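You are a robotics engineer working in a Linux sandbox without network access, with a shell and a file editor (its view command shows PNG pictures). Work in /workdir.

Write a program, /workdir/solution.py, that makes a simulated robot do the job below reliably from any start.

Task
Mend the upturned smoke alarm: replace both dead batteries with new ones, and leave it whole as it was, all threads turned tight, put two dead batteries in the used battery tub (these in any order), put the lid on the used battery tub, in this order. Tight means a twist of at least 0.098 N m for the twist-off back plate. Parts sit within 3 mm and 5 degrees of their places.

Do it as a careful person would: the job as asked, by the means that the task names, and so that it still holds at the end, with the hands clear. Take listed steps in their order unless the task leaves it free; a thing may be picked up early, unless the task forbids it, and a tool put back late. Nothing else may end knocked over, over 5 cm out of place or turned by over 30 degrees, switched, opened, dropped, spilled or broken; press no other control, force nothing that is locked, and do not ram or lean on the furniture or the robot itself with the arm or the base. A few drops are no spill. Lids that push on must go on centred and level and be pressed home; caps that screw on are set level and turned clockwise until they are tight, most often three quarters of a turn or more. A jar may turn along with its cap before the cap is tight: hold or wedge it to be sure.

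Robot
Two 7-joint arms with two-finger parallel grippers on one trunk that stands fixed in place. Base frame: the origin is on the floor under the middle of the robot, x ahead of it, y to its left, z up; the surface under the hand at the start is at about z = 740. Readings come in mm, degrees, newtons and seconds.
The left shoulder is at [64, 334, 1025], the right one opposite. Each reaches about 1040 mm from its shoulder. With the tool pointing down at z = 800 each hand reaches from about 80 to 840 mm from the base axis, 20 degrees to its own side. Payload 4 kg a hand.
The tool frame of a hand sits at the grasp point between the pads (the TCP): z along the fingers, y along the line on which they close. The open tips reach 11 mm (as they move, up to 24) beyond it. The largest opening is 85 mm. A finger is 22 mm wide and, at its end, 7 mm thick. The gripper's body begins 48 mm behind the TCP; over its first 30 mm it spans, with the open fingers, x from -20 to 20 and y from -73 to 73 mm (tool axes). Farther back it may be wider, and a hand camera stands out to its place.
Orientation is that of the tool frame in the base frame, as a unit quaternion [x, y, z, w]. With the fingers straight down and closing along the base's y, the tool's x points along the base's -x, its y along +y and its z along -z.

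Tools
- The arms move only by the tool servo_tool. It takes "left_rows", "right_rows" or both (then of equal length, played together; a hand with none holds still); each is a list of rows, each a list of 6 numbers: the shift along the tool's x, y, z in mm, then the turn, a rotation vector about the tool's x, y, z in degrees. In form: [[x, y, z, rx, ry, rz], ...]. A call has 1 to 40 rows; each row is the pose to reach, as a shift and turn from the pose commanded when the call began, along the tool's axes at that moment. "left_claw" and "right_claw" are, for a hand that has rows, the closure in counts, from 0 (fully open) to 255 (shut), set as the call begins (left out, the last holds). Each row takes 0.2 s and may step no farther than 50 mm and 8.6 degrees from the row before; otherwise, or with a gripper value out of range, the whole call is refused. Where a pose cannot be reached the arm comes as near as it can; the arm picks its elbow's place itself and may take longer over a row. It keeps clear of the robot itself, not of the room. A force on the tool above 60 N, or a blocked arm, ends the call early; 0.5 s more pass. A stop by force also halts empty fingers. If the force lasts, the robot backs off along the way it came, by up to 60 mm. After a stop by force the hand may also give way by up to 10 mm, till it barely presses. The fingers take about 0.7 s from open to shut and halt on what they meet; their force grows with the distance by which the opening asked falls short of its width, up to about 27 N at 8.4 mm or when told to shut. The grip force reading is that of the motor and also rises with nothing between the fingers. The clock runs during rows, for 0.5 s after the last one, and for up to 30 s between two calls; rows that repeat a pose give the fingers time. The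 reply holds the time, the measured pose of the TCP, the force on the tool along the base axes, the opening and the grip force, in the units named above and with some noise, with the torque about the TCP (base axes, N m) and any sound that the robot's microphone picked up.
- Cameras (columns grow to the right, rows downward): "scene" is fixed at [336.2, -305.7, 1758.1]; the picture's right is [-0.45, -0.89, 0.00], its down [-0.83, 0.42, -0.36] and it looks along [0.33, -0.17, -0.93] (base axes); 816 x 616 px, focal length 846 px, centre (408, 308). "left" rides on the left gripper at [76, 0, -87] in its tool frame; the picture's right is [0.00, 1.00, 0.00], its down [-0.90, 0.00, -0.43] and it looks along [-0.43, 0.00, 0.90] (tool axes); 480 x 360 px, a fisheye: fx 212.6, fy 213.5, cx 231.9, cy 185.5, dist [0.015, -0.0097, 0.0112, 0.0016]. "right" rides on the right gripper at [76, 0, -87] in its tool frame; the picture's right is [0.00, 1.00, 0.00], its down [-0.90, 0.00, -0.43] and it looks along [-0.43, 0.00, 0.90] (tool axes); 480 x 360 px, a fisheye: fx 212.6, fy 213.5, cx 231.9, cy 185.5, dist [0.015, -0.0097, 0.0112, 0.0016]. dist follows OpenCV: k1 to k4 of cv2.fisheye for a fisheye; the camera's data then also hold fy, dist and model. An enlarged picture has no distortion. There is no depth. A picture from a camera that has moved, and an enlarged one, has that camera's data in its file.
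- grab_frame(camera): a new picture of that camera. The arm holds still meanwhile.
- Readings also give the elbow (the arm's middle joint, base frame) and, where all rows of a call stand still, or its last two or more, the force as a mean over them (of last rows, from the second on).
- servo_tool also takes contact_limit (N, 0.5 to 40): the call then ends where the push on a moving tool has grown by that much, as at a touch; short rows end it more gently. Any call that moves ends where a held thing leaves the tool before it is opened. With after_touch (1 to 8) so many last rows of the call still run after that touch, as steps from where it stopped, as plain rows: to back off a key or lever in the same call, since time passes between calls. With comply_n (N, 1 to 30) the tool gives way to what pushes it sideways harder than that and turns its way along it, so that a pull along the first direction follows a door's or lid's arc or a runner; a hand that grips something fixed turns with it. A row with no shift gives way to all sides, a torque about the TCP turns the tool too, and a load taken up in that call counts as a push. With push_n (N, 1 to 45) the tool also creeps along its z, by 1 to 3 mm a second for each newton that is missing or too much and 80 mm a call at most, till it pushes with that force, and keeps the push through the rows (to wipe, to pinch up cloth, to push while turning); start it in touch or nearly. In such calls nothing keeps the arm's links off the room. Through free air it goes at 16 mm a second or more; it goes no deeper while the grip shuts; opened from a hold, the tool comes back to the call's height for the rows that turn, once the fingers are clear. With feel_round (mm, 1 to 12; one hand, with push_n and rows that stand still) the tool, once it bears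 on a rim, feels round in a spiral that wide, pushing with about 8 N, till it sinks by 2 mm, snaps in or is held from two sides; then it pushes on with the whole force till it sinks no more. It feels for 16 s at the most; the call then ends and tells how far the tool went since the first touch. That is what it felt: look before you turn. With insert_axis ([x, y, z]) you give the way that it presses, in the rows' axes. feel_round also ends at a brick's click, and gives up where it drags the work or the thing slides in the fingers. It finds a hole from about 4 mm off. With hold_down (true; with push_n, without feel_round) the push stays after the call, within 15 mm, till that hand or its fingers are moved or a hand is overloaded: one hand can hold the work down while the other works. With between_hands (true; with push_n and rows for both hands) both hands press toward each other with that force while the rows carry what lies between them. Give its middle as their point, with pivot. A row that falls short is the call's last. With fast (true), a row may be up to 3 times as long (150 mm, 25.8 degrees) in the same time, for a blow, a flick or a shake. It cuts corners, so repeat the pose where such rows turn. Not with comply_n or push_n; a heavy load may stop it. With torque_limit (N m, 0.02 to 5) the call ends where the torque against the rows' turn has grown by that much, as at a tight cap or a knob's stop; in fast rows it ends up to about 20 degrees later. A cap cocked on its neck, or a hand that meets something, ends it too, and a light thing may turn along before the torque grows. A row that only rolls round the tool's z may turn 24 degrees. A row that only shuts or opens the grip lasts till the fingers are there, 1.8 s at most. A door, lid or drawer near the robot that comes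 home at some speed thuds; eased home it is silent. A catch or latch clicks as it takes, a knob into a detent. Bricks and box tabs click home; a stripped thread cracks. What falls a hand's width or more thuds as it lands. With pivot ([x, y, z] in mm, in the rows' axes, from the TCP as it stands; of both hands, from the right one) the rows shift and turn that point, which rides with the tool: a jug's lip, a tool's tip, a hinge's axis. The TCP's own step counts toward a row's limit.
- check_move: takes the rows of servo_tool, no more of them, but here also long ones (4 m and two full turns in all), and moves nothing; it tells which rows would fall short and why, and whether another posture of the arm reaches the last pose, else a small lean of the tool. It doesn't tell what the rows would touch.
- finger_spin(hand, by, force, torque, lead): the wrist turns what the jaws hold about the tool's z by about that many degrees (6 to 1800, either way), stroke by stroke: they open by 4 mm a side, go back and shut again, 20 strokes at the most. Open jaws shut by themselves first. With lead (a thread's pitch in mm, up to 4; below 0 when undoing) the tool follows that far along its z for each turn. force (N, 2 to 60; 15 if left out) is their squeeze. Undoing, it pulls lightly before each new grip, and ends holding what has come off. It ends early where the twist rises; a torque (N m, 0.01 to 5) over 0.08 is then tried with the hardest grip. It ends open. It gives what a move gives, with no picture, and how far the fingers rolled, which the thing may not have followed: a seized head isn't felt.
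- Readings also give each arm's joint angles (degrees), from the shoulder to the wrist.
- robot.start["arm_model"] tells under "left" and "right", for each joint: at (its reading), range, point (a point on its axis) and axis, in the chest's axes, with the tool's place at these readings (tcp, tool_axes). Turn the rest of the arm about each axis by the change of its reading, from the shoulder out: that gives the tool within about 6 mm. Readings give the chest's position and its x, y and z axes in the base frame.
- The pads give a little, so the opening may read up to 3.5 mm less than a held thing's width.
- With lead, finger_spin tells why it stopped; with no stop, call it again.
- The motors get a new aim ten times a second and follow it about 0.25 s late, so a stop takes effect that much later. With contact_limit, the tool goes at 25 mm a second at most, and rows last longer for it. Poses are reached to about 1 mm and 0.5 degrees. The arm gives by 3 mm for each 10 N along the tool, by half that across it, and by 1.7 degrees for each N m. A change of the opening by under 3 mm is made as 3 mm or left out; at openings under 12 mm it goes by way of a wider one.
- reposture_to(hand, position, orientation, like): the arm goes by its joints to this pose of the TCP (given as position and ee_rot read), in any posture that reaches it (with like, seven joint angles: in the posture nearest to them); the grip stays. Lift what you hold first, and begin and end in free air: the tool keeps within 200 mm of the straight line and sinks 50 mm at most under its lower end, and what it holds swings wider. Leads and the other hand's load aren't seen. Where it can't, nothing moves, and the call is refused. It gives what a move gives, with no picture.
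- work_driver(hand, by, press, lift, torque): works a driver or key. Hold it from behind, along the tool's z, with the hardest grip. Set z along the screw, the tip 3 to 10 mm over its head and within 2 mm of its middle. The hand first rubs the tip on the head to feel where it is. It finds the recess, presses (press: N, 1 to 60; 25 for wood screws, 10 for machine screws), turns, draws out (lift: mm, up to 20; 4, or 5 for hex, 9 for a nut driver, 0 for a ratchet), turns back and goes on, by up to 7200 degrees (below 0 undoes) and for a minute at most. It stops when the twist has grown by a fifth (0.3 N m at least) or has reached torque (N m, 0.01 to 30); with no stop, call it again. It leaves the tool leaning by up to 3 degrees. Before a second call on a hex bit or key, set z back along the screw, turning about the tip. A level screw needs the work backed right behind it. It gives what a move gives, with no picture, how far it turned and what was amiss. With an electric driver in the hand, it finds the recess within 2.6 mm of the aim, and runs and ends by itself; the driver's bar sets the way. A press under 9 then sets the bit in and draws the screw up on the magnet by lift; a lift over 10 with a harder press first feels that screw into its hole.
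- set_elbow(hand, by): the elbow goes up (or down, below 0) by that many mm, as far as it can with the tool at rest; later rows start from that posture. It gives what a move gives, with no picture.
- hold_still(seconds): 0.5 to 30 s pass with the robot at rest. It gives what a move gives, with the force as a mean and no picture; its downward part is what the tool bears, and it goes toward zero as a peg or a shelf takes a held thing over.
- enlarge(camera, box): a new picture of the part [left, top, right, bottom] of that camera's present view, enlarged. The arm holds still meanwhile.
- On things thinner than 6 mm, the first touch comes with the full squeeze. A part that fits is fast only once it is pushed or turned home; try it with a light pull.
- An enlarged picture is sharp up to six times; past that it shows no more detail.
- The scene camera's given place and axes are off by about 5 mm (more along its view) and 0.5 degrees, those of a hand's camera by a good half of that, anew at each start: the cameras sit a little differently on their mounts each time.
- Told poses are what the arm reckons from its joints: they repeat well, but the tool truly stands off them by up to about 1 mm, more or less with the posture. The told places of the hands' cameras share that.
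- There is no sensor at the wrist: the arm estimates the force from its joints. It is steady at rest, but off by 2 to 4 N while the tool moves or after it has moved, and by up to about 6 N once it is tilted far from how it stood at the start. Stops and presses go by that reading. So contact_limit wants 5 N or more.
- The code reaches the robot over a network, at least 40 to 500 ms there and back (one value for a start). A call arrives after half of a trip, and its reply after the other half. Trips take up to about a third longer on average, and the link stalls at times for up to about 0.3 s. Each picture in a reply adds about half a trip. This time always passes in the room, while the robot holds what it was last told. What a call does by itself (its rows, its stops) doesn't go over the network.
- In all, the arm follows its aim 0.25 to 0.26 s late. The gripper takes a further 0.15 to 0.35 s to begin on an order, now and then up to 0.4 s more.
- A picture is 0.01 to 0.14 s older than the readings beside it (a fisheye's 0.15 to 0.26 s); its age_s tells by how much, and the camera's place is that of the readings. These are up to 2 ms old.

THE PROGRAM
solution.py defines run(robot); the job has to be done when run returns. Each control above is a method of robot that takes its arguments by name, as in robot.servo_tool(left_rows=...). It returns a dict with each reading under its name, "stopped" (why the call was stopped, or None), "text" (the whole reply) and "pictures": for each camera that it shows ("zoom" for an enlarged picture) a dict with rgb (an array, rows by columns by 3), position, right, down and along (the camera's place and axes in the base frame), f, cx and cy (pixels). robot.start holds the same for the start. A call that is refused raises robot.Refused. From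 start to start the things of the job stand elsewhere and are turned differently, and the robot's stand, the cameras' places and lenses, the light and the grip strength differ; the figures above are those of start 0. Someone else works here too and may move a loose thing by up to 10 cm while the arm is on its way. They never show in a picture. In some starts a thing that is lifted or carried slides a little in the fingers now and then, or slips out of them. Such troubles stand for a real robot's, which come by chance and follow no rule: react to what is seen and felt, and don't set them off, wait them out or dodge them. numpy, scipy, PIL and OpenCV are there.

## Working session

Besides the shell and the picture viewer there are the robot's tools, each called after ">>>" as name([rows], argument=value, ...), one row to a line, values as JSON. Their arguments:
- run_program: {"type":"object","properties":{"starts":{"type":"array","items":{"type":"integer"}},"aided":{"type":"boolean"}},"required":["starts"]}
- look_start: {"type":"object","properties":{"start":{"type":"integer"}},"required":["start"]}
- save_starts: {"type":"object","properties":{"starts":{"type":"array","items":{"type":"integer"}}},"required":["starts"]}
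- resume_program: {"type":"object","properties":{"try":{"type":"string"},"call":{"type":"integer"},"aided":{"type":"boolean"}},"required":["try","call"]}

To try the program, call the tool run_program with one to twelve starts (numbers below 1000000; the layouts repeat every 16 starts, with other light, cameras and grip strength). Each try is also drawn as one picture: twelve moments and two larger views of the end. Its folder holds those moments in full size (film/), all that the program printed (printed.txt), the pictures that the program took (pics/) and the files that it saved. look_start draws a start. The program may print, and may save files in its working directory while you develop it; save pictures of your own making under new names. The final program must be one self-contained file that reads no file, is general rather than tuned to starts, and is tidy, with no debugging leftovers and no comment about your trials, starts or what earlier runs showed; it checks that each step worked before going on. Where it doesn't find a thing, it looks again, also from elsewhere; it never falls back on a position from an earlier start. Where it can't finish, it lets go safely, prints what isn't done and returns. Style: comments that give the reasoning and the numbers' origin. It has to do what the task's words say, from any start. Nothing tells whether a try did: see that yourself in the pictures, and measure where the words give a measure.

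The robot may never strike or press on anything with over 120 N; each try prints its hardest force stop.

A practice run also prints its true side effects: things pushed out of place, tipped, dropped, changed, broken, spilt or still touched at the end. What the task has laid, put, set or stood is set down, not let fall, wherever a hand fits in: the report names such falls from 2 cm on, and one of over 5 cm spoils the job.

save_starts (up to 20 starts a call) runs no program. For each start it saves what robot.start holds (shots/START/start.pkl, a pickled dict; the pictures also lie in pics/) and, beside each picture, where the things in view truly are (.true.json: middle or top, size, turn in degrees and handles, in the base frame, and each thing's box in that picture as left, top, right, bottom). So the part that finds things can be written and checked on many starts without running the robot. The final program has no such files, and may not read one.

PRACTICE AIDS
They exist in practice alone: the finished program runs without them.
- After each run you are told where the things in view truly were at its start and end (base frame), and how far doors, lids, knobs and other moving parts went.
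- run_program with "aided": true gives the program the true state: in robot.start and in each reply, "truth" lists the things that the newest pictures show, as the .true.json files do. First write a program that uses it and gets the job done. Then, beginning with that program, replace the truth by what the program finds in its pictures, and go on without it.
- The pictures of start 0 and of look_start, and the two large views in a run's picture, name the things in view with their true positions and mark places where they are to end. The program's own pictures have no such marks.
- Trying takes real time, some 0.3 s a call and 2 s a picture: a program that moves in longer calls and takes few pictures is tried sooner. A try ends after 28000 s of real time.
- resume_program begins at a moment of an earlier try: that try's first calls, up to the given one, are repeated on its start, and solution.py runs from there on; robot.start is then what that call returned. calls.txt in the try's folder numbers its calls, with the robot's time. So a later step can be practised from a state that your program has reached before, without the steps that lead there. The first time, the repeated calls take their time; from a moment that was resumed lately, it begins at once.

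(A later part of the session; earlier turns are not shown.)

View /workdir/runs/044_start2012/film.png

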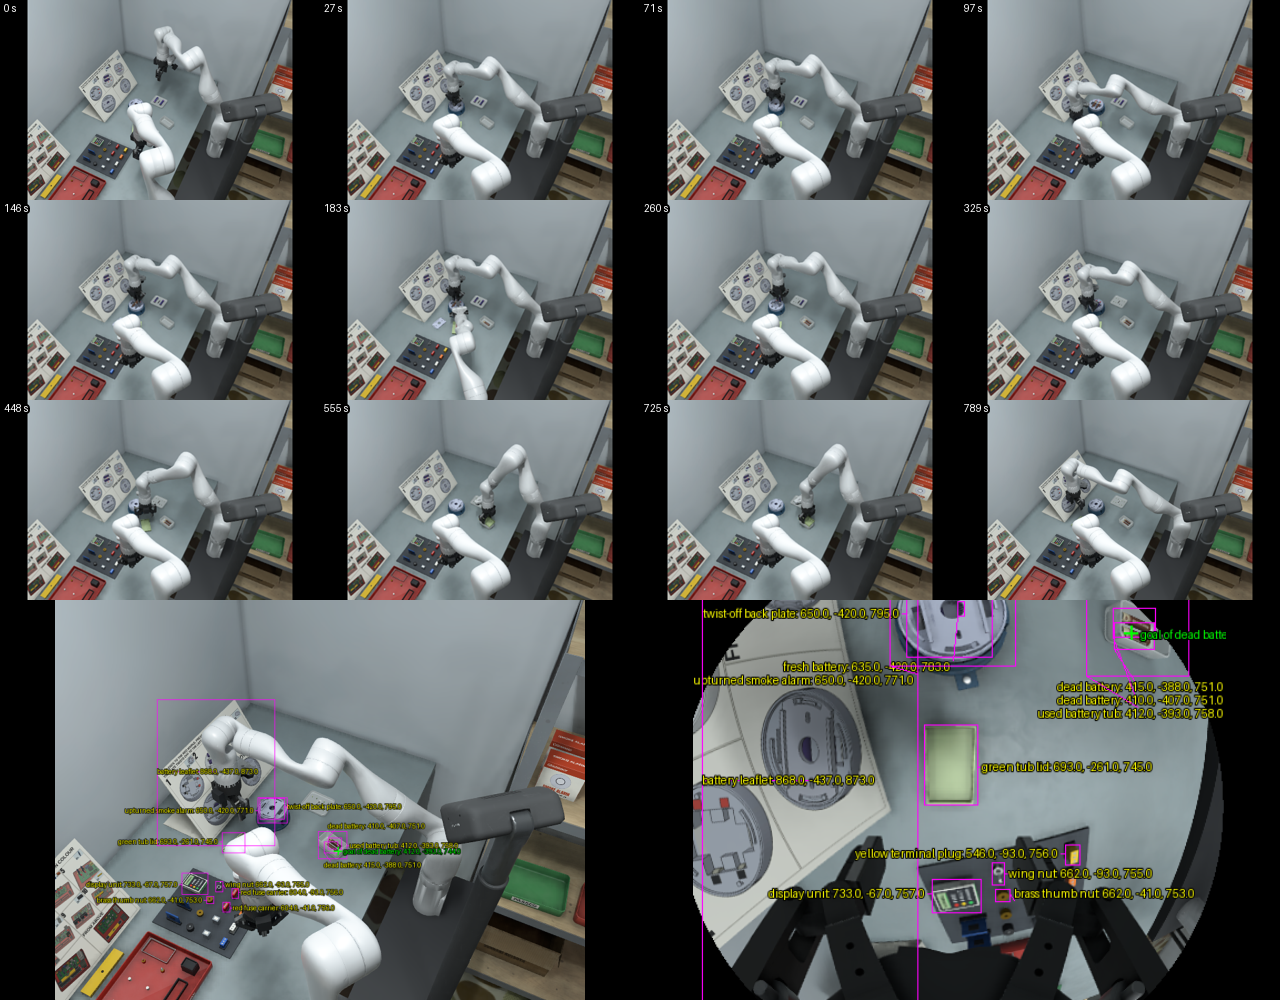

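```bash
cd /workdir; cat src/d_job.py
```

```text
# ---------------------------------------------------------------------------- the job

# width: between the jaws. depth: how far the tips go below the thing's origin, leaving about
# 1.5 mm to what it lies on. wide: the opening to come down with.
Grip = namedtuple("Grip", "width depth wide")
GRIPS = {PLATE: Grip(54.0, 3.2, 63.0), LID: Grip(58.0, 9.0, 72.0),
         NEW_CELL: Grip(14.0, 5.0, 26.0), DEAD_CELL: Grip(14.0, 5.0, 26.0)}

PLATE_SEAT = 5.4  # the plate's top face over the deck's squares
ENTRY = 30.0  # the plate goes on and off this far to the left of locked: the slots' length
BAY_SIDES = (-14.6, 14.6)  # the cells' axes in the deck's frame; they lie 7.5 mm below the squares
TUB_FLOOR = -31.2  # from the rim
LID_HOME = 3.3  # the closed lid's top over the rim


class Job:
    def __init__(self, robot):
        self.right, self.left = Arm(robot, "right"), Arm(robot, "left")
        self.eye = Eye(robot, self.right)
        self.load, self.held = None, None  # the shape last gripped, and its pose in the hand
        self.locked = None  # the plate's pose on the whole alarm
        self.deck = None
        self.left_out = False
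        self.spot, self.bad_spots = None, []
        self.binned = 0
        self.filled = []  # the bays in which a new cell has snapped in
        self.misfit = self.tight = self.lid_snapped = False

    def steps(self):
        """Each step is a name, an attempt that starts from whatever state it finds, and a check."""
        return [
            ("find and measure the alarm", self.measure_up, lambda: self.locked is not None),
            ("take the back plate off", self.take_plate_off, self.plate_is_off),
            ("put the first dead battery in the tub", self.bin_dead_cell, lambda: self.count_binned() >= 1),
            ("put the second dead battery in the tub", self.bin_dead_cell, lambda: self.count_binned() >= 2),
            ("fit the first new battery", lambda: self.fill_bay(0), lambda: self.bay_is_filled(0)),
            ("fit the second new battery", lambda: self.fill_bay(1), lambda: self.bay_is_filled(1)),
            ("put the back plate on and twist it tight", self.close_alarm, self.alarm_is_closed),
            ("put the lid on the tub", self.close_tub, self.tub_is_closed)]

    def insist(self, name, attempt, check):
        """Tries a step till its check passes. Gives whether it did."""
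        for count in range(7):
            # After twice no luck with one grip, the thing is laid down and taken anew.
            if self.holding and count % 3 == 2 and not self.goes_well(name, self.lay_aside):
                self.withdraw()
            if not self.goes_well(name, attempt):
                self.withdraw()
            if not self.holding and self.goes_well(name, check):
                return True
        return False

    def goes_well(self, name, action):
        """Whether an action neither runs into trouble, which is printed, nor gives False."""
        try:
            result = action()
        except (Trouble, self.right.robot.Refused) as trouble:
            print(f"While trying to {name}: {trouble}")
            return False
        return result is None or result

    def withdraw(self):
        """Brings both hands clear, noting where a thing that is no longer held was lost."""
        if self.held is not None and not self.holding:
            lost, self.held = self.right.pose * self.held, None
            self.eye.last[self.load] = flat(lost.p, lost.yaw).at_height(self.eye.table + 20)
        self.goes_well("draw back", self.eye.rise)
        self.goes_well("draw back", self.let_alarm_go)

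    def finish(self):
        """Sets down whatever is still held, and leaves the hands well clear."""
        for action in (self.lay_aside, self.lay_down_here):
            if self.holding:
                self.goes_well("let go", action)
        self.goes_well("draw back", lambda: self.eye.rise(self.eye.clear + 80))

    # ------------------------------------------------------------------------ handling

    @property
    def holding(self):
        return self.right.width > 0

    def grip(self, shape, pose, goal=None, wide=None, lean=(0, 0, 0), higher=0.0):
        """Comes down over a thing and shuts the jaws on it."""
        grip = GRIPS[shape]
        wide = wide or grip.wide
        if pose.tilt < shape.level:
            pose = flat(pose.p, pose.yaw)
        spin, below = handy_turn(pose, goal or pose), tip(grip.width) - grip.depth + higher
        hand = within_reach(pose.spun(spin).moved(twist=lean).raised(below), below)
        self.eye.travel(hand.raised(18), wide)
        if self.right.feel(hand, 2.0) > 3.5:
            raise Trouble(f"the fingers don't get down beside the {shape.name}")
        try:
            self.right.shut(grip.width)
        except Trouble:
            self.right.release(wide)
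            raise
        # The jaws centre the thing and square it; only its place in their plane and its pitch stay.
        held = self.right.pose.inverse() * pose
        self.load, self.held = shape, flat(held.p * [1, 0, 1], spin).moved(twist=held.lean * [0, 1, 0])

    def fetch(self, shape, goal=None):
        """Picks up the plate or the lid: undoes it if it is on the alarm, lays it flat first if it has fallen askew."""
        for _ in range(4):
            pose = self.eye.locate(shape, GRIPS[shape].wide, goal=goal)
            try:
                if abs(pose.R[2, 1]) > 0.45:  # from 27 degrees on, the lower finger finds no room
                    raise Trouble(f"the {shape.name} leans on its side")
                self.grip(shape, pose, goal)
            except Trouble:
                if self.on_seat(pose):
                    raise
                self.nudge(shape, pose)
                continue
            if self.on_seat(pose):
                self.undo_plate()
            if pose.tilt < 8:
                return
            self.eye.rise(self.eye.clear + 20)  # its low end hangs that much deeper
            self.lay_aside()
        raise Trouble(f"the {shape.name} can't be got hold of")

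    def nudge(self, shape, pose):
        """Pushes a thing that the fingers can't get round some 45 mm along its length, away from the alarm."""
        way = unit(pose.R[:, 0] * [1, 1, 0])
        way *= np.copysign(1, way @ (pose.p - self.locked.p))
        hand = flat(pose.p - (shape.radius + 15) * way, bearing(way) + 90)
        hand = hand.spun(handy_turn(hand)).at_height(max(pose.p[2] - 15, self.eye.table + 2) + tip(0))
        self.eye.travel(within_reach(hand), 0)
        self.right.move(within_reach(hand.moved(55 * way)), 5.0, contact_limit=12)
        self.eye.last[shape] = flat(pose.p + 45 * way, pose.yaw)

    def see_load(self):
        """Measures how the load sits in the fingers, as it may have slid. Gives the view."""
        hand = self.right.pose
        view = self.eye.look((hand * self.held).p, 70)
        pose, agreement = None, 0.35
        for x, z in ((0, 0), (0, -4), (-5, 0), (5, 0)):  # a slide must fit clearly better than none
            other, share = fit([view], self.load, hand * self.held.moved([x, 0, z]), [3, 0.2, 2, 0.2, 3, 0.2])
            if share > agreement + 0.1:
                pose, agreement = other, share
        if pose is None:
            raise Trouble(f"the {self.load.name} doesn't sit as it should in the fingers")
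        self.held = hand.inverse() * pose
        return view

    def hand_for(self, target):
        """The hand's pose that brings the load to target."""
        return within_reach(target * self.held.inverse(), -self.held.p[2])

    def either_way(self, target):
        """Of a target that may as well be half turned, the version that suits the wrist."""
        return target.spun(handy_turn(target * self.held.inverse()))

    def carry(self, target):
        """Brings the load to target.

        The plate crosses the alarm's rim end on and only 14 mm over it: should it fall there,
        it most likely stays face up, with room for the fingers at its sides.
        """
        here, height = self.right.aim * self.held, None
        if self.load is PLATE:
            height = self.eye.table + 90
            if apart(here, target) > 40:
                for place in (here, target):
                    hand = self.hand_for(self.either_way(flat(place.p, bearing(target.p - here.p))))
                    self.eye.travel(hand.at_height(height), height=height)
        self.eye.travel(self.hand_for(target), height=height)

    def lower(self, target, enough):
        """Lowers the load till it bears; gives how far over target it stands."""
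        self.right.feel(self.hand_for(target).raised(-8), 8 + enough)
        return self.over(target)

    def over(self, target):
        return (self.right.pose * self.held).p[2] - target.p[2]

    def press(self):
        """Presses the load down till it snaps home, with 25 N at most. Gives whether it did."""
        for _ in range(18):  # the arm gives about 1.5 mm for 2 N
            if "snap" in self.right.heard or self.right.read("ft_force")[2] > 25:
                break
            self.right.move(self.right.aim.raised(-1.5), 2.0)
        return "snap" in self.right.heard

    def snap_home(self, target, shifts, caught):
        """Lowers the load to target and presses it home. Gives whether it snapped.

        caught is how high it stands where it misses; then the next of the shifts is tried.
        """
        self.right.heard = ""
        for x, y in shifts:
            aside = target * Pose([x, y, 0])
            self.right.go(self.hand_for(aside.raised(caught + 5)), step=10.0)
            height = self.lower(aside, 0.6 * caught)
            if height < -3:  # nothing is there
                break
            if height < 0.6 * caught and self.press():
                return True
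        return False

    def put_down(self, opening=None):
        """Lets the load go where it stands, and rises."""
        self.eye.last[self.load], self.held = self.right.pose * self.held, None
        self.right.release(opening or GRIPS[self.load].wide)
        self.right.go(self.right.aim.raised(20), step=10.0)
        self.eye.rise()

    def lay_aside(self):
        """Lays the load on a bare place of the table."""
        spot, self.spot = self.spot or self.eye.free_spot(self.locked, self.bad_spots), None
        target = self.either_way(spot.raised(self.load.rest))
        self.carry(target.raised(25))
        if self.lower(target, 4) > 7:
            self.bad_spots.append(spot)
            raise Trouble("something lies at the place chosen")
        self.put_down()

    def lay_down_here(self):
        """The last resort: lowers the load onto whatever lies below it."""
        self.lower((self.right.aim * self.held).at_height(self.eye.table + self.load.rest), 100)
        self.put_down()

    # ------------------------------------------------------------------------ the left hand

    def park_left(self):
        """Out of the right arm's way and its camera's view, already turned toward the work."""
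        self.left.go(flat([376, 100, 1040], 130), 0)

    def hold_alarm(self):
        """The alarm lies loose in its cradle and weighs less than a cell's clip holds.

        So the shut left fingers press on its rim, leaning 60 degrees to pass under the right hand.
        """
        toward = unit((LEFT_SHOULDER - self.deck.p) * [1, 1, 0])
        rim = flat(self.deck.p + 50 * toward + 4.5 * UP, bearing(toward))
        touch = (rim * Pose([0, 0, 0], turn([0, 60, 0]))).raised(tip(0))
        self.left_out = True
        self.left.go(touch.raised(50))
        self.left.go(touch.raised(10))
        if not 2 < self.left.feel(touch.raised(-10), 14) < 14:
            raise Trouble("the left fingers don't meet the alarm's rim")
        self.left.play([self.left.aim] * 5, push_n=20, hold_down=True)

    def let_alarm_go(self):
        if self.left_out:
            self.left.go(self.left.aim.raised(50), step=20.0)
            self.left_out = False
            self.park_left()

    # ------------------------------------------------------------------------ opening the alarm

    def measure_up(self):
        """Finds the alarm, feels the height of its plate, and calibrates the camera on it."""
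        self.park_left()
        if not self.eye.overview:
            self.eye.survey(0)
        plate = self.eye.sight(PLATE)[1]
        plate = flat(plate.p, plate.yaw)
        height = DECK.rest + PLATE_SEAT
        # 18 mm from the middle the shut fingers miss both the middle hole and the ribs.
        hand = (plate.spun(handy_turn(plate)) * Pose([18, 0, 0])).at_height(self.eye.table + height + tip(0))
        self.eye.travel(hand.raised(18), 0)
        if not 5 < self.right.feel(hand.raised(-15), 18) < 30:
            raise Trouble("the plate isn't felt where it is seen")
        top = self.right.pose.p[2] - tip(0)
        self.eye.table = top - height
        self.locked = self.eye.calibrate(plate.at_height(top))

    def on_seat(self, plate):
        """Whether the plate lies right down on the alarm, at whatever turn."""
        return apart(plate, self.locked) < 4 and abs(plate.p[2] - self.locked.p[2]) < 2 and plate.tilt < 3

    def plate_angle(self):
        """How far the held plate is turned to the left of locked."""
        return wrap((self.right.aim * self.held).yaw - self.locked.yaw, 180)

    def take_plate_off(self):
        if not self.holding:
            self.spot = self.eye.free_spot(self.locked, self.bad_spots)
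            self.fetch(PLATE, self.locked)
        self.lay_aside()

    def undo_plate(self):
        """Turns the plate past the slots' end and lifts it a little, watching that the alarm stays."""
        try:
            self.right.move(self.right.aim.spun(max(ENTRY + 5 - self.plate_angle(), 3)), 5.0)
            self.right.move(self.right.aim.raised(7), 2.0)
            deck = self.locked.raised(-PLATE_SEAT)
            view = self.eye.look(deck.p, 75)
            stays, follows = (search(view, DECK.rim, deck.raised(z), 1, 0.6)[0].score for z in (0, 6))
            if follows > stays + 0.05:  # half hidden, the rim scores about 0.4 at its height and 0.2 off it
                self.right.move(self.right.aim.raised(-7), 2.0)
                raise Trouble("the alarm comes up with its plate")
        except Trouble:
            if self.holding:
                self.put_down()
            raise

    def plate_is_off(self):
        """The deck's squares show, and the plate lies clear of the alarm."""
        if apart(self.eye.sight(PLATE)[1], self.locked) < 110:
            return False
        self.eye.last[DECK] = self.locked.raised(-PLATE_SEAT)
        self.see_deck()
        return True

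    # ------------------------------------------------------------------------ the cells

    def see_deck(self):
        view, self.deck = self.eye.sight(DECK)
        return view

    def follow_deck(self, view):
        """The alarm has play in its cradle: corrects its pose from a close, partly hidden view."""
        deck, agreement = fit([view], DECK, self.deck, [2, 2, 0, 0, 0, 2])
        if agreement < 0.3:
            raise Trouble("the alarm isn't where it was")
        self.deck = deck

    def bay(self, index):
        """The pose of a cell in that bay, its plus end to the red mark."""
        return self.deck * Pose([0, BAY_SIDES[index], -7.5])

    def bay_lean(self, index):
        """The hand leans 3 degrees toward the middle, so that its outer finger clears the rim."""
        return 3.0 * np.sign(BAY_SIDES[index]) * self.deck.R[:, 0]

    def bay_of(self, cell):
        """The bay that a cell lies in, or None."""
        for index in (0, 1):
            if apart(cell, self.bay(index)) < 5 and abs(wrap(cell.yaw - self.deck.yaw, 180)) < 8:
                return index
        return None

    def take_cell(self, shape, cell, goal=None):
        """Picks a cell up; if it lies in a bay, pulls it out while the left hand holds the alarm."""
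        index = self.bay_of(cell)
        if index is None:
            try:
                self.grip(shape, cell, goal)
            except Trouble:  # if it has rolled, the tray's pegs may stand in the jaws' way
                self.grip(shape, cell, goal, higher=3.0)
            return
        spin = 180 * round(wrap(cell.yaw - self.deck.yaw) / 180)
        # 17.5 mm open, the 7 mm fingers fit into the 15 mm between the cells.
        self.eye.travel(self.deck.spun(spin + handy_turn(cell, goal or cell)).at_height(self.eye.clear), 17.5)
        self.hold_alarm()
        self.follow_deck(self.eye.look(self.deck.p, 65))
        # The outer finger has 2 mm to its cell but only 0.5 to the alarm's wall: the hand splits the difference.
        inward = -0.8 * np.sign(BAY_SIDES[index]) * self.deck.R[:, 1]
        self.grip(shape, self.bay(index).spun(spin).moved(inward), goal, 17.5, self.bay_lean(index))
        self.right.move(self.right.aim.moved(12 * UP), 1.5)
        if self.over(self.bay(index)) < 9:
            self.put_down(17.5)
            raise Trouble("the cell doesn't come out of its clip")
        self.eye.rise()
        self.let_alarm_go()

    def bin_dead_cell(self):
        if self.binned >= 2:  # only the look into the tub has failed
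            return
        if not self.holding:
            tub = self.eye.sight(TUB)[1]
            view = self.see_deck()
            full = [index for index in (0, 1) if view.shows(DEAD_CELL, self.bay(index))]
            if len(full) + self.binned >= 2:
                self.take_cell(DEAD_CELL, self.bay(full[0]))
            else:  # one was dropped on its way
                stray = self.eye.locate(DEAD_CELL, GRIPS[DEAD_CELL].wide,
                                        lambda cell: apart(cell, tub) > 30 and self.bay_of(cell) not in full)
                self.take_cell(DEAD_CELL, stray)
        # The fingers pass the tub's rim only along its middle. Leaning 8 degrees about that line
        # brings the second cell 3.5 mm toward the emptier side, so that it rolls off the first.
        view, tub = self.eye.sight(TUB)
        side = min((-1, 1), key=lambda side: self.brown_area(view, tub, side)) if self.binned else 0
        target = self.either_way((tub * Pose([0, 0, 0], turn([8 * side, 0, 0]))).raised(TUB_FLOOR + DEAD_CELL.rest))
        self.carry(target.raised(45))
        # On the other cell it stands 14 mm high, on the rim 31, and on the bare table 4 mm low.
        if not -2 < self.lower(target, 22) < 22:
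            raise Trouble("the cell doesn't come to the tub's floor")
        self.put_down(16.0)
        self.binned += 1

    @staticmethod
    def brown_area(view, tub, side):
        """The square mm of dead cells' sleeves that show in one half of the tub."""
        half = tub * Pose([0, 11.5 * side, TUB_FLOOR + DEAD_CELL.rest])
        return view.share(DEAD_CELL.hues, half, (42, 11.5)) * 84 * 23

    def count_binned(self):
        """A sleeve shows about 650 square mm; but one cell may hide another that was let go there."""
        view, tub = self.eye.sight(TUB)
        seen = round(sum(self.brown_area(view, tub, side) for side in (-1, 1)) / 650)
        self.binned = max(seen, self.binned) if seen else 0
        return self.binned

    def fill_bay(self, index):
        if index not in self.filled:
            self.snap_in(index)
        if "pop" in self.right.heard:  # it has left its clip again
            self.press_cells()

    def snap_in(self, index):
        if not self.holding:
            cell = self.eye.locate(NEW_CELL, GRIPS[NEW_CELL].wide,
                                   lambda cell: self.bay_of(cell) not in self.filled, self.bay(index))
            self.take_cell(NEW_CELL, cell, self.bay(index))
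        self.carry(self.bay(index).moved(twist=self.bay_lean(index)).raised(20))
        self.follow_deck(self.eye.look(self.deck.p, 70))
        # The bay leaves 1.2 mm at each end, and the cell may have slid. Caught on the deck, it stands 13 mm high.
        shifts = [(along, 0) for along in (0, -1.2, 1.2, -2.4, 2.4)]
        if not self.snap_home(self.bay(index).moved(twist=self.bay_lean(index)), shifts, 13):
            self.lay_aside()
            raise Trouble("the cell doesn't snap into its bay")
        self.put_down(17.0)
        self.filled.append(index)
        del self.eye.last[NEW_CELL]

    def press_cells(self):
        """Presses on each new cell with the shut fingers, and once more if it pops as they leave it."""
        self.see_deck()
        for index in self.filled:
            top = self.bay(index).raised(NEW_CELL.rest)
            hand = within_reach(top.spun(handy_turn(top)).raised(tip(0)), tip(0))
            for _ in range(3):
                self.eye.travel(hand.raised(10), 0)
                self.right.heard = ""
                self.right.feel(hand.raised(-8), 11)
                self.press()
                self.right.go(hand.raised(10), step=5.0)
                if "pop" not in self.right.heard:
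                    break
            else:
                raise Trouble("a cell doesn't stay in its clip")

    def bay_is_filled(self, index):
        """It has snapped in, and lies there with its plus end to the red mark."""
        if index not in self.filled or "pop" in self.right.heard:
            return False
        view, bay = self.see_deck(), self.bay(index)
        if view.shows(NEW_CELL, bay) and NEW_CELL.front(view, bay) > NEW_CELL.front(view, bay.spun(180)):
            return True
        self.filled.remove(index)
        self.eye.last[NEW_CELL] = bay
        return False

    # ------------------------------------------------------------------------ closing up

    def seat(self):
        """The plate's locked pose on the alarm as that lies now, the same way round as before."""
        return self.deck.spun(180 * round(wrap(self.locked.yaw - self.deck.yaw) / 180)).raised(PLATE_SEAT)

    def close_alarm(self):
        """A cell that has snapped in with one end high meets the plate: the cell then pops out of
        its clip, or the plate locks at a wrong turn. So after either, the cells are pressed level.
        """
        self.tight = False
        if self.misfit:
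            self.take_plate_off()
            self.press_cells()
            self.misfit = False
        self.seat_plate()
        plate = self.eye.locate(PLATE, GRIPS[PLATE].wide)
        if not self.on_seat(plate) or not -5 < wrap(plate.yaw - self.locked.yaw) < ENTRY + 8:
            raise Trouble("the plate doesn't lie on its seat")
        self.misfit = True  # till the check shows otherwise, which ends the step
        if "pop" in self.right.heard:
            raise Trouble("a cell has popped out of its clip")
        self.lock_plate(plate)

    def seat_plate(self):
        if not self.holding:
            self.fetch(PLATE, self.seat().spun(ENTRY))
        self.carry(self.seat().spun(ENTRY).raised(12))
        # Plate and rim in one picture: the camera's remaining error drops out of their offset.
        self.deck = fit([self.see_load()], DECK.rim, self.deck, [1, 1, 0, 0, 0, 0])[0]
        target = self.seat().spun(ENTRY)
        self.right.go(self.hand_for(target.raised(7)))
        if self.lower(target, 2) > 2:  # it rests on the studs or the guides, which stand 4 mm high
            self.right.play([self.right.aim] * 3, push_n=10, feel_round=3)
            self.see_load()
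            if self.over(target) > 2:
                raise Trouble("the plate doesn't drop over the studs")
        self.put_down()

    def lock_plate(self, plate):
        """Twists to 0.45 N m: the 0.098 asked, with room for twice the torque estimate's scatter."""
        self.grip(PLATE, plate, self.locked)
        try:
            twists = [self.right.read("ft_torque")[2]]
            while not self.tight and self.plate_angle() > -10:  # at the stop, 0.6 degrees add 0.3 N m
                self.right.move(self.right.aim.spun(-np.clip(self.plate_angle() - 1, 0.6, 7)), 5.0)
                twists.append(self.right.read("ft_torque")[2])
                self.tight = twists[-1] - np.median(twists[:-1]) > 0.45
        finally:
            if self.holding:
                self.put_down()

    def alarm_is_closed(self):
        """The twist was felt, nothing has come loose, and the plate sits as it did at the start."""
        if not self.tight or "pop" in self.right.heard:
            return False
        plate = self.eye.locate(PLATE, GRIPS[PLATE].wide)
        # The twist takes the whole alarm through its 2 degrees of play in the cradle; 3.5 is within the task's 5.
        return self.on_seat(plate) and abs(wrap(plate.yaw - self.locked.yaw) + 2) < 3.5

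    def close_tub(self):
        if self.lid_snapped:  # only the look at it has failed; lifting it would lift the tub
            return
        if not self.holding:
            self.fetch(LID)
        target = self.either_way(self.eye.sight(TUB)[1].raised(LID_HOME))
        self.carry(target.raised(20))
        self.see_load()
        # The lid has under 1 mm of play. On the rim instead of round it, it stands 8 mm high.
        if not self.snap_home(target, [(0, 0), (0, 0.8), (0, -0.8), (0.8, 0), (-0.8, 0)], 8):
            raise Trouble("the lid doesn't snap on")
        self.lid_snapped = True
        self.put_down()

    def tub_is_closed(self):
        """It has snapped, and stands less than half as high over home as it would on the rim."""
        if self.lid_snapped:
            lid = self.eye.locate(LID, GRIPS[LID].wide)
            self.lid_snapped = abs(lid.p[2] - self.eye.table - TUB.rest - LID_HOME) < 4
        return self.lid_snapped


def run(robot):
    job = Job(robot)
    steps = job.steps()
    while steps and job.insist(*steps[0]):
        steps.pop(0)
    job.finish()
    print("Not done: " + "; ".join(step[0] for step in steps) if steps else "The job is done.")
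```

```bash
cd /workdir; ls runs/044_start2012 runs/044_start2012/pics | head -150; sed -n 215,330p runs/044_start2012/calls.txt | cut -c1-220
```

```text
runs/044_start2012:
calls.txt
film
film.png
pics
printed.txt
solution.py

runs/044_start2012/pics:
000_left.json
000_left.png
000_right.json
000_right.png
000_scene.json
000_scene.png
004_zoom.json
004_zoom.png
005_zoom.json
005_zoom.png
007_zoom.json
007_zoom.png
008_zoom.json
008_zoom.png
011_zoom.json
011_zoom.png
012_zoom.json
012_zoom.png
015_zoom.json
015_zoom.png
022_zoom.json
022_zoom.png
025_zoom.json
025_zoom.png
027_zoom.json
027_zoom.png
030_zoom.json
030_zoom.png
032_zoom.json
032_zoom.png
035_zoom.json
035_zoom.png
038_zoom.json
038_zoom.png
040_zoom.json
040_zoom.png
043_zoom.json
043_zoom.png
052_zoom.json
052_zoom.png
069_zoom.json
069_zoom.png
071_zoom.json
071_zoom.png
074_zoom.json
074_zoom.png
076_zoom.json
076_zoom.png
083_zoom.json
083_zoom.png
097_zoom.json
097_zoom.png
109_zoom.json
109_zoom.png
111_zoom.json
111_zoom.png
114_zoom.json
114_zoom.png
121_zoom.json
121_zoom.png
135_zoom.json
135_zoom.png
146_zoom.json
146_zoom.png
149_zoom.json
149_zoom.png
152_zoom.json
152_zoom.png
155_zoom.json
155_zoom.png
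166_zoom.json
166_zoom.png
176_zoom.json
176_zoom.png
178_zoom.json
178_zoom.png
180_zoom.json
180_zoom.png
183_zoom.json
183_zoom.png
185_zoom.json
185_zoom.png
194_zoom.json
194_zoom.png
210_zoom.json
210_zoom.png
212_zoom.json
212_zoom.png
214_zoom.json
214_zoom.png
225_zoom.json
225_zoom.png
235_zoom.json
235_zoom.png
237_zoom.json
237_zoom.png
261_zoom.json
261_zoom.png
264_zoom.json
264_zoom.png
266_zoom.json
266_zoom.png
268_zoom.json
268_zoom.png
276_zoom.json
276_zoom.png
278_zoom.json
278_zoom.png
281_zoom.json
281_zoom.png
288_zoom.json
288_zoom.png
291_zoom.json
291_zoom.png
316_zoom.json
316_zoom.png
319_zoom.json
319_zoom.png
322_zoom.json
322_zoom.png
330_zoom.json
330_zoom.png
333_zoom.json
333_zoom.png
357_zoom.json
357_zoom.png
360_zoom.json
360_zoom.png
384_zoom.json
384_zoom.png
388_zoom.json
388_zoom.png
412_zoom.json
412_zoom.png
422_zoom.json
422_zoom.png
424_zoom.json
424_zoom.png
432_zoom.json
432_zoom.png
435_zoom.json
215 389.4 s servo_tool
216 390.7 s servo_tool
217 392.0 s servo_tool
218 393.3 s servo_tool
219 394.6 s servo_tool
220 395.7 s servo_tool
221 397.2 s servo_tool
222 398.5 s servo_tool
223 400.2 s servo_tool
224 400.4 s enlarge
225 403.0 s servo_tool
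226 403.2 s enlarge
227 413.0 s servo_tool
228 413.2 s enlarge
229 416.1 s servo_tool
230 416.3 s enlarge
231 421.1 s servo_tool
232 425.2 s servo_tool
233 427.7 s servo_tool
234 429.7 s servo_tool
235 431.7 s servo_tool
236 433.4 s servo_tool
237 433.6 s enlarge
238 442.5 s servo_tool
239 442.7 s enlarge
240 448.1 s servo_tool
241 448.3 s enlarge
242 453.1 s servo_tool
243 457.3 s servo_tool
244 459.8 s servo_tool
245 461.7 s servo_tool
246 463.8 s servo_tool
247 466.3 s servo_tool
248 466.5 s enlarge
249 468.7 s servo_tool
250 471.6 s servo_tool
251 471.8 s enlarge
252 473.3 s servo_tool
253 474.9 s servo_tool
254 476.2 s servo_tool
255 477.6 s servo_tool
256 478.9 s servo_tool
257 480.3 s servo_tool
258 481.6 s servo_tool
259 482.9 s servo_tool
260 484.2 s servo_tool
261 485.6 s servo_tool
262 487.0 s servo_tool
263 488.4 s servo_tool
264 489.7 s servo_tool
265 491.1 s servo_tool
266 492.4 s servo_tool
267 493.9 s servo_tool
268 495.2 s servo_tool
269 496.7 s servo_tool
270 497.9 s servo_tool
271 499.2 s servo_tool
272 500.9 s servo_tool
273 504.7 s servo_tool
274 504.9 s enlarge
275 506.9 s servo_tool
276 508.6 s servo_tool
277 508.8 s enlarge
278 520.2 s servo_tool
279 521.5 s servo_tool
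280 521.8 s enlarge
281 526.5 s servo_tool
282 530.4 s servo_tool
283 532.7 s servo_tool
284 534.8 s servo_tool
285 536.9 s servo_tool
286 540.6 s servo_tool
287 540.8 s enlarge
288 543.0 s servo_tool
289 545.9 s servo_tool
290 546.1 s enlarge
291 547.6 s servo_tool
292 549.1 s servo_tool
293 550.5 s servo_tool
294 551.9 s servo_tool
295 553.2 s servo_tool
296 554.7 s servo_tool
297 556.0 s servo_tool
298 557.4 s servo_tool
299 558.7 s servo_tool
300 560.2 s servo_tool
301 561.5 s servo_tool
302 562.9 s servo_tool
303 564.2 s servo_tool
304 565.6 s servo_tool
305 567.1 s servo_tool
306 568.5 s servo_tool
307 569.8 s servo_tool
308 571.2 s servo_tool
309 572.5 s servo_tool
310 573.8 s servo_tool
311 575.5 s servo_tool
312 577.2 s servo_tool
313 577.4 s enlarge
314 579.6 s servo_tool
315 582.3 s servo_tool
316 582.5 s enlarge
317 584.0 s servo_tool
318 585.6 s servo_tool
319 587.1 s servo_tool
320 588.5 s servo_tool
321 589.8 s servo_tool
322 591.4 s servo_tool
323 592.6 s servo_tool
324 594.0 s servo_tool
325 595.4 s servo_tool
326 596.9 s servo_tool
327 598.4 s servo_tool
328 599.8 s servo_tool
329 601.1 s servo_tool
330 602.6 s servo_tool
```

```bash
cd /workdir; ls runs/044_start2012/pics | grep png | tr '\n' ' '; cat > /tmp/mont.py <<'E'
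import sys,cv2,numpy as np
out=sys.argv[1]; fs=sys.argv[2:]
ims=[]
for f in fs:
    im=cv2.imread(f); h,w=im.shape[:2]; s=400/max(h,w); im=cv2.resize(im,(int(w*s),int(h*s)),interpolation=cv2.INTER_AREA)
    c=np.zeros((400,400,3),np.uint8); c[:im.shape[0],:im.shape[1]]=im
    cv2.putText(c,f.split('/')[-1][:3],(5,20),0,0.7,(0,255,255),2); ims.append(c)
while len(ims)%4: ims.append(np.zeros((400,400,3),np.uint8))
cv2.imwrite(out,np.vstack([np.hstack(ims[i:i+4]) for i in range(0,len(ims),4)]))
E
cd runs/044_start2012/pics; python3 /tmp/mont.py /tmp/m1.png 235_zoom.png 237_zoom.png 261_zoom.png 264_zoom.png 266_zoom.png 268_zoom.png 276_zoom.png 278_zoom.png 281_zoom.png 288_zoom.png 291_zoom.png 316_zoom.png; cd /workdir; cat src/b_vision.py
```

```text
000_left.png 000_right.png 000_scene.png 004_zoom.png 005_zoom.png 007_zoom.png 008_zoom.png 011_zoom.png 012_zoom.png 015_zoom.png 022_zoom.png 025_zoom.png 027_zoom.png 030_zoom.png 032_zoom.png 035_zoom.png 038_zoom.png 040_zoom.png 043_zoom.png 052_zoom.png 069_zoom.png 071_zoom.png 074_zoom.png 076_zoom.png 083_zoom.png 097_zoom.png 109_zoom.png 111_zoom.png 114_zoom.png 121_zoom.png 135_zoom.png 146_zoom.png 149_zoom.png 152_zoom.png 155_zoom.png 166_zoom.png 176_zoom.png 178_zoom.png 180_zoom.png 183_zoom.png 185_zoom.png 194_zoom.png 210_zoom.png 212_zoom.png 214_zoom.png 225_zoom.png 235_zoom.png 237_zoom.png 261_zoom.png 264_zoom.png 266_zoom.png 268_zoom.png 276_zoom.png 278_zoom.png 281_zoom.png 288_zoom.png 291_zoom.png 316_zoom.png 319_zoom.png 322_zoom.png 330_zoom.png 333_zoom.png 357_zoom.png 360_zoom.png 384_zoom.png 388_zoom.png 412_zoom.png 422_zoom.png 424_zoom.png 432_zoom.png 435_zoom.png 459_zoom.png 462_zoom.png 486_zoom.png # ----------------------------------------------------------------------------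 shapes
# A shape is a set of edge points, each a row of place, normal and tangent. The normal points
# to the side where the shape's tint is stronger. Tints are weights on log R, G and B, so an
# edge's contrast depends neither on the brightness nor on the camera's colour cast.
# All sizes are the things' own, measured in pictures rectified to their planes.

GREY = (0.3, 0.5, 0.2)
RED = (1.0, -1.0, 0.0)
BLUE = (0.0, -1.0, 1.0)
GREEN = (0.0, 1.0, -1.0)
PURPLE = (0.5, -1.0, 0.5)
BROWN = (1.0, 0.0, -1.0)


def outline(half_x, half_y, corner, sign, centre=(0, 0, 0), gap=2.0):
    """Edge points round a rectangle with round corners; sign 1 is stronger outside."""
    rows = []
    for quarter in range(4):
        R = turn(90 * quarter * UP)
        a, b = (half_x, half_y) if quarter % 2 == 0 else (half_y, half_x)
        straight, arc = 2 * (b - corner), corner * np.pi / 2
        for s in spread(straight, gap):
            rows.append([R @ [a, s, 0], R[:, 0], R[:, 1]])
        for s in spread(arc, gap):
            A = turn((45 + 90 * s / arc) * UP)
            rows.append([R @ ([a - corner, b - corner, 0] + corner * A[:, 0]), R @ A[:, 0], R @ A[:, 1]])
    rows = np.array(rows)
    rows[:, 0] += centre
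    rows[:, 1] *= sign
    return rows


def spread(length, gap):
    """Evenly spaced places along a stretch of that length, about its middle."""
    count = int(round(length / gap))
    return (np.arange(count) - (count - 1) / 2) * length / max(count, 1)


def arcs(radius, half_angle, sign, gap=2.5):
    """Edge points on two opposite arcs about the x axis."""
    angles = spread(2 * half_angle, np.degrees(gap / radius))
    frames = [turn((a + end) * UP) for end in (0, 180) for a in angles]
    return np.array([[radius * A[:, 0], sign * A[:, 0], A[:, 1]] for A in frames])


class Shape:
    """A thing as the camera knows it, with x along its length."""

    tint = GREY
    hues = None  # range of its hue in degrees (0 is red, 90 blue); None for a colourless thing
    core = (38, 19)  # half sizes of the part whose colour is tested
    sure = 0.6  # a search score that other things on the table don't reach
    faint = False  # it may show lighter or darker than its ground
    floors = (0, 13, 26, 38, 51)  # heights of what it may lie on, from the table to the alarm
    tilt = (8, 8)  # how far its tilt may be off after the search, in degrees about x and y
    level = 3  # a measured tilt under this lies within the measurement's error of level

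    def __init__(self, name, radius, rest, points=None):
        """radius bounds it; rest is the height of its origin over what it lies on."""
        self.name, self.radius, self.rest, self.points = name, radius, rest, points

    def edges(self, eye):
        return self.points

    def sketch(self):
        """The edges by which it is searched for."""
        return self.edges(1e4 * UP)

    def front(self, view, pose):
        """A measure that is larger for the true pose than for the half-turned one."""
        return 0.0


class Plate(Shape):
    """z = 0 on its top face: the middle hole, two oval holes and the two bayonet slots."""

    def __init__(self):
        ovals = [outline(4.25, 2.05, 2.05, 1, (x, 0, 0), 1.5) for x in (-27.0, 27.0)]
        super().__init__("back plate", 47, 5.0, np.concatenate(
            ovals + [outline(10.65, 10.65, 10.65, 1, gap=1.5), arcs(38.5, 18, -1), arcs(43.5, 18, 1)]))

    def front(self, view, pose):
        """The ripple of the words OPEN and LOCK, which stand along its +y side."""
        line = view.sample(GREY, patch(pose, (-19, 19), (18, 20.5), grain=0.3)).mean(axis=1)
        return np.std(gaussian_filter1d(line, 1) - gaussian_filter1d(line, 8))


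class Deck(Shape):
    """The open alarm, z = 0 on the two red and two dark squares by its bays; and its rim."""

    sure, floors, tilt = 0.56, (0,), (0, 0)

    def __init__(self):
        squares = [outline(3.95, 4.45, 0, 1, (x, y, 0), 1.5) for x in (-32.2, 32.2) for y in (-14.6, 14.6)]
        self.rim = Shape("rim", 52, 0, np.concatenate([outline(49.9, 49.9, 49.9, -1, (0, 0, 2.7), 6.0),
                                                       outline(47.7, 47.7, 47.7, 1, (0, 0, 2.7), 6.0)]))
        super().__init__("open alarm", 52, 50.6, np.concatenate(squares + [self.rim.points]))

    def sketch(self):
        """The squares are too fine to search by: the rim, and the cross of cell well and finger channel."""
        well, channel = outline(26.2, 21.8, 0, 1), outline(12.4, 35.0, 0, 1)
        return np.concatenate([well[np.abs(well[:, 0, 0]) > 12.4], channel[np.abs(channel[:, 0, 1]) > 21.8],
                               outline(51.0, 51.0, 51.0, -1, gap=4.0)])

    def front(self, view, pose):
        """The red plus marks lie toward +x."""
        return np.nanmean(view.sample(RED, patch(pose, (28, 36), (-19, 19))))


class Tub(Shape):
    """z = 0 on the clear tub's rim, which shows as a bright band."""

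    sure, faint, floors, tilt = 0.88, True, (0,), (0, 0)

    def __init__(self):
        super().__init__("tub", 52, 35.2, np.concatenate([outline(44.85, 25.85, 9.0, -1),
                                                          outline(42.45, 23.3, 6.5, 1, gap=4.0)]))

    def sketch(self):
        return outline(43.7, 24.6, 7.5, 1)


class Lid(Shape):
    """z = 0 on its top: the outline and the white label."""

    tint, hues, core, sure = GREEN, (-125, -75), (45, 27), 0.45

    def __init__(self):
        super().__init__("lid", 56, 11.0, outline(48.2, 29.1, 2.7, -1, gap=3.0))
        self.label = outline(29.9, 10.1, 0, 1, gap=3.0)

    def edges(self, eye):
        """The outline runs along the foot of each side that faces the eye."""
        rows = self.points.copy()
        rows[np.sum((rows[:, 0] - eye) * rows[:, 1], axis=1) > 0, 0, 2] -= self.rest
        return np.concatenate([rows, self.label])


class Cell(Shape):
    """An AA cell, its sleeve 49 by 13.8 mm, the origin on its axis."""

    core, sure, tilt, level = (21, 4), 0.45, (0, 6), 7

    def __init__(self, name, tint, hues):
        super().__init__(name, 27, 7.0)
        self.tint, self.hues = tint, hues

    def edges(self, eye):
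        """Its two flanks, and the eye's side of its rounded ends."""
        along = np.array([1.0, 0.0, 0.0])
        toward = unit(eye * [0, 1, 1])
        across = np.cross(toward, along)
        rows = []
        for side in (-1, 1):
            for s in spread(45, 2.5):
                rows.append([s * along + side * 6.9 * across, -side * across, along])
            for a in np.radians(spread(100, 12)):
                out = np.cos(a) * toward + np.sin(a) * across
                rows.append([side * 24.5 * along + 6.0 * out, -side * along, np.cross(along, out)])
        return np.array(rows)

    def front(self, view, pose):
        """The light band marks the plus end, toward +x."""
        return np.nanmedian(view.sample((1, 0, 0), patch(pose, (14, 22), (-4, 4), 5)))


PLATE, DECK, TUB, LID = Plate(), Deck(), Tub(), Lid()
NEW_CELL = Cell("new battery", PURPLE, (35, 100))
DEAD_CELL = Cell("dead battery", BROWN, (-70, -5))


# ---------------------------------------------------------------------------- seeing

def camera_pose(picture):
    return Pose(picture["position"], np.c_[picture["right"], picture["down"], picture["along"]])


class View:
    """One enlarged picture of the right hand's camera, with the hand's pose at that moment.

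    mount is the camera's error on its mount (shift, then turn, in the hand's axes) and cast the
    table's log colour. All views share these two arrays, which are filled in as they are learnt.
    """

    def __init__(self, picture, hand, mount, cast):
        self.log = np.log(np.asarray(picture["rgb"], np.float32) + 12)  # 12 calms the dark's grain
        self.f = picture["f"]
        self.middle = np.array([picture["cx"], picture["cy"]]) - 0.5
        self.told, self.hand, self.mount, self.cast = camera_pose(picture), hand, mount, cast

    def camera(self, mount=None):
        mount = self.mount if mount is None else mount
        return self.told.moved(self.hand.R @ mount[:3], self.hand.R @ mount[3:])

    def project(self, points, mount=None):
        q = self.camera(mount).inverse().at(points)
        return self.middle + self.f * q[..., :2] / np.maximum(q[..., 2:], 1.0)

    def sample(self, tint, points):
        """The tint at a grid of places in the room; NaN outside the picture."""
        pixels = self.project(points).astype(np.float32)
        return cv2.remap(self.log @ np.float32(tint), pixels, None, cv2.INTER_LINEAR, borderValue=np.nan)

    def share(self, hues, pose, half_sizes):
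        """The share of a rectangle whose hue lies in that range."""
        points = patch(pose, *[(-half, half) for half in half_sizes])
        red, blue = (np.nan_to_num(self.sample(tint, points) - self.cast @ tint) for tint in (RED, BLUE))
        hue = np.degrees(np.arctan2(blue, red))
        # White plastic stays within 0.1 of the table's colour; the palest colours are 0.2 off.
        return float(np.mean((np.hypot(red, blue) > 0.15) & (hue >= hues[0]) & (hue <= hues[1])))

    def shows(self, shape, pose):
        """Whether the colour at pose suits the shape. A colourless one must just not be the green lid."""
        if shape.hues is None:
            return self.share(LID.hues, pose, shape.core) < 0.4
        return self.share(shape.hues, pose, shape.core) > 0.55

    def slopes(self, tint, plane, half, grain):
        """Tint gradient per mm on a square of plane, half cells to each side; axis 0 is x, axis 1 is y."""
        span = (-half * grain, half * grain)
        tints = self.sample(tint, patch(plane, span, span, grain=grain / 2))
        smooth = cv2.GaussianBlur(tints, (0, 0), 1.6)[::2, ::2]
        return np.nan_to_num(np.stack(np.gradient(smooth, grain), axis=-1))

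    def plain(self, centre, radius, limit):
        """Whether the table is bare that far round centre: no fine detail stronger than limit."""
        span = (-radius, radius)
        grey = self.sample(GREY, patch(Pose(centre), span, span, grain=1.0))
        detail = np.nan_to_num(cv2.GaussianBlur(grey, (0, 0), 0.8) - cv2.GaussianBlur(grey, (0, 0), 2.0))
        disc = np.hypot(*np.mgrid[-radius:radius + 1, -radius:radius + 1]) <= radius
        return np.sum(disc & (np.abs(detail) > limit)) < 20


def doubled(vectors):
    """Level vectors with their angle doubled, so that opposite ones become equal."""
    x, y = vectors[..., 0], vectors[..., 1]
    return np.stack([x * x - y * y, 2 * x * y], axis=-1)


Hit = namedtuple("Hit", "score pose")


def search(view, shape, plane, radius, grain=1.0, count=1):
    """The best hits of shape in a plane, within radius of its origin.

    The score, 0 to 1, is the mean agreement of the picture's edge directions with the shape's.
    """
    border = int(shape.radius / grain) + 3
    half = int(radius / grain) + border
    slopes = view.slopes(shape.tint, plane, half, grain)
    code, soft = np.asarray, 0.02  # a soft shadow counts for little, a real edge fully
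    if shape.faint:
        code, soft = doubled, 0.005 ** 2
        slopes = cv2.GaussianBlur(doubled(slopes), (0, 0), 1.5 / grain)
    field = (slopes / (np.linalg.norm(slopes, axis=-1, keepdims=True) + soft)).astype(np.float32)
    edges = shape.sketch()
    best = np.full((2 * (half - border) + 1,) * 2, -1.0)
    best_yaw = np.zeros_like(best)
    for yaw in np.arange(0, 180, np.degrees(2.2 * grain / shape.radius)):
        R = turn(yaw * UP)[:2, :2]
        cells = np.round(edges[:, 0, :2] @ R.T / grain).astype(int) + border
        stencil = np.zeros((2 * border + 1,) * 2 + (2,), np.float32)
        np.add.at(stencil, (cells[:, 0], cells[:, 1]), code(edges[:, 1, :2] @ R.T) / len(edges))
        score = cv2.matchTemplate(field, stencil, cv2.TM_CCORR)
        best_yaw[score > best] = yaw
        best = np.maximum(best, score)
    found = []
    for _ in range(count):
        i, j = np.unravel_index(np.argmax(best), best.shape)
        offset = grain * np.array([i - half + border, j - half + border, 0])
        found.append(Hit(float(best[i, j]), plane * flat(offset, best_yaw[i, j])))
        cv2.circle(best, (int(j), int(i)), int(12 / grain), -1.0, -1)
    return found


def climb(view, shape, hit):
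    """Tilts a hit's plane, or shifts it along the line of sight, for as long as the score grows."""
    for _ in range(8):
        pose = hit.pose
        planes = [plane for step in (-7, 7) for plane in (pose.moved(step * unit(view.camera().p - pose.p)),
                                                          pose.moved(twist=step * pose.R[:, 0]),
                                                          pose.moved(twist=step * pose.R[:, 1]))]
        best = max((search(view, shape, plane, 4, 1.3)[0] for plane in planes), key=lambda hit: hit.score)
        if best.score <= hit.score:
            break
        hit = best
    return hit


def measure_edges(view, shape, pose, reach):
    """Looks across each edge point, reach mm to both sides, for the picture's own edge.

    Gives the shape's points, the pixels found, the direction across the edge (scaled to mm per
    pixel), and how far to trust each.
    """
    eye = view.camera().p
    edges = shape.edges(pose.inverse().at(eye))
    place, normal, tangent = pose.at(edges[:, 0]), edges[:, 1] @ pose.R.T, edges[:, 2] @ pose.R.T
    pixel = np.linalg.norm(pose.p - eye) / view.f
    steps = np.arange(-reach - 1.0, reach + 1.01, 0.1)
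    lines = place[:, None] + normal[:, None] * steps[:, None]
    profile = np.mean([view.sample(shape.tint, lines + s * tangent[:, None]) for s in (-0.5, 0, 0.5)], axis=0)
    slope = np.nan_to_num(gaussian_filter1d(profile, max(0.3, pixel) / 0.1, axis=1, order=1)) / 0.1
    peak = np.argmax(slope * np.exp(-0.5 * (steps / reach) ** 2), axis=1)
    rows = np.arange(len(peak))
    for _ in range(4):  # the weighting only chose the peak; climb to its true top
        peak = np.clip(peak, 1, len(steps) - 2)
        peak += np.argmax([slope[rows, peak + d] for d in (-1, 0, 1)], axis=0) - 1
    strength = np.where(np.abs(steps[peak]) <= reach, np.maximum(slope[rows, peak], 0), 0)
    run = unit(view.project(place + 0.1 * tangent) - view.project(place))
    across = np.stack([run[:, 1], -run[:, 0]], axis=1) * pixel
    return edges[:, 0], view.project(lines[rows, peak]), across, strength ** 2 / (strength ** 2 + 0.03 ** 2)


def fit(views, shape, pose, slack, reaches=(3.0, 1.5, 0.8), mount_slack=None):
    """Fits the pose to the edges in all views; gives it and the share of edges that agree.

    slack is how far the pose may be off: mm along and degrees about its own axes. With
    mount_slack the camera's mount is fitted too.
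    """
    scale = np.r_[slack, np.zeros(6) if mount_slack is None else mount_slack]
    mount, mount_before = views[0].mount, views[0].mount.copy()
    free = scale > 0
    x = np.zeros(free.sum())

    def unpack(x):
        change = np.zeros(12)
        change[free] = x * scale[free]
        return pose * Pose(change[:3], turn(change[3:6])), mount_before + change[6:]

    def misses(x):
        now, now_mount = unpack(x)
        return np.concatenate([np.sum((view.project(now.at(points), now_mount) - pixels) * across, axis=1)
                               for view, (points, pixels, across, _) in zip(views, seen)])

    for reach in reaches:
        seen = [measure_edges(view, shape, unpack(x)[0], reach) for view in views]
        trust = np.concatenate([s[3] for s in seen])
        for _ in range(2):  # reweighting makes stray edges count for little
            weight = np.sqrt(trust / (1 + (misses(x) / (0.3 * reach)) ** 2)) / 0.5
            x = least_squares(lambda x: np.r_[weight * misses(x), x], x, method="lm").x
        mount[:] = unpack(x)[1]
    return unpack(x)[0], float(np.mean(trust * (np.abs(misses(x)) < 0.5)))


def triangulate(above, views, shape, pose, heights):
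    """Like fit, for a pose found in the view from above that may lie at any of these heights."""
    line = pose.p - above.camera().p
    pose = max((pose.moved(line * (z - pose.p[2]) / line[2]) for z in heights),
               key=lambda plane: sum(search(view, shape, plane, 1)[0].score for view in views))
    pose = pose.at_place(search(views[-1], shape, pose, 8)[0].pose.p)
    pose = fit([above] + views, shape, pose, [3, 3, 3, *shape.tilt, 3], (3.0, 3.0, 1.5, 0.8))[0]
    # The hand may stand 1 mm off its told pose, so each view is judged with that much play of its own.
    return pose, np.mean([fit([view], shape, pose, [1, 1, 0, 0, 0, 0], (1.5, 0.8))[1] for view in [above] + views])
```

View /tmp/m1.png

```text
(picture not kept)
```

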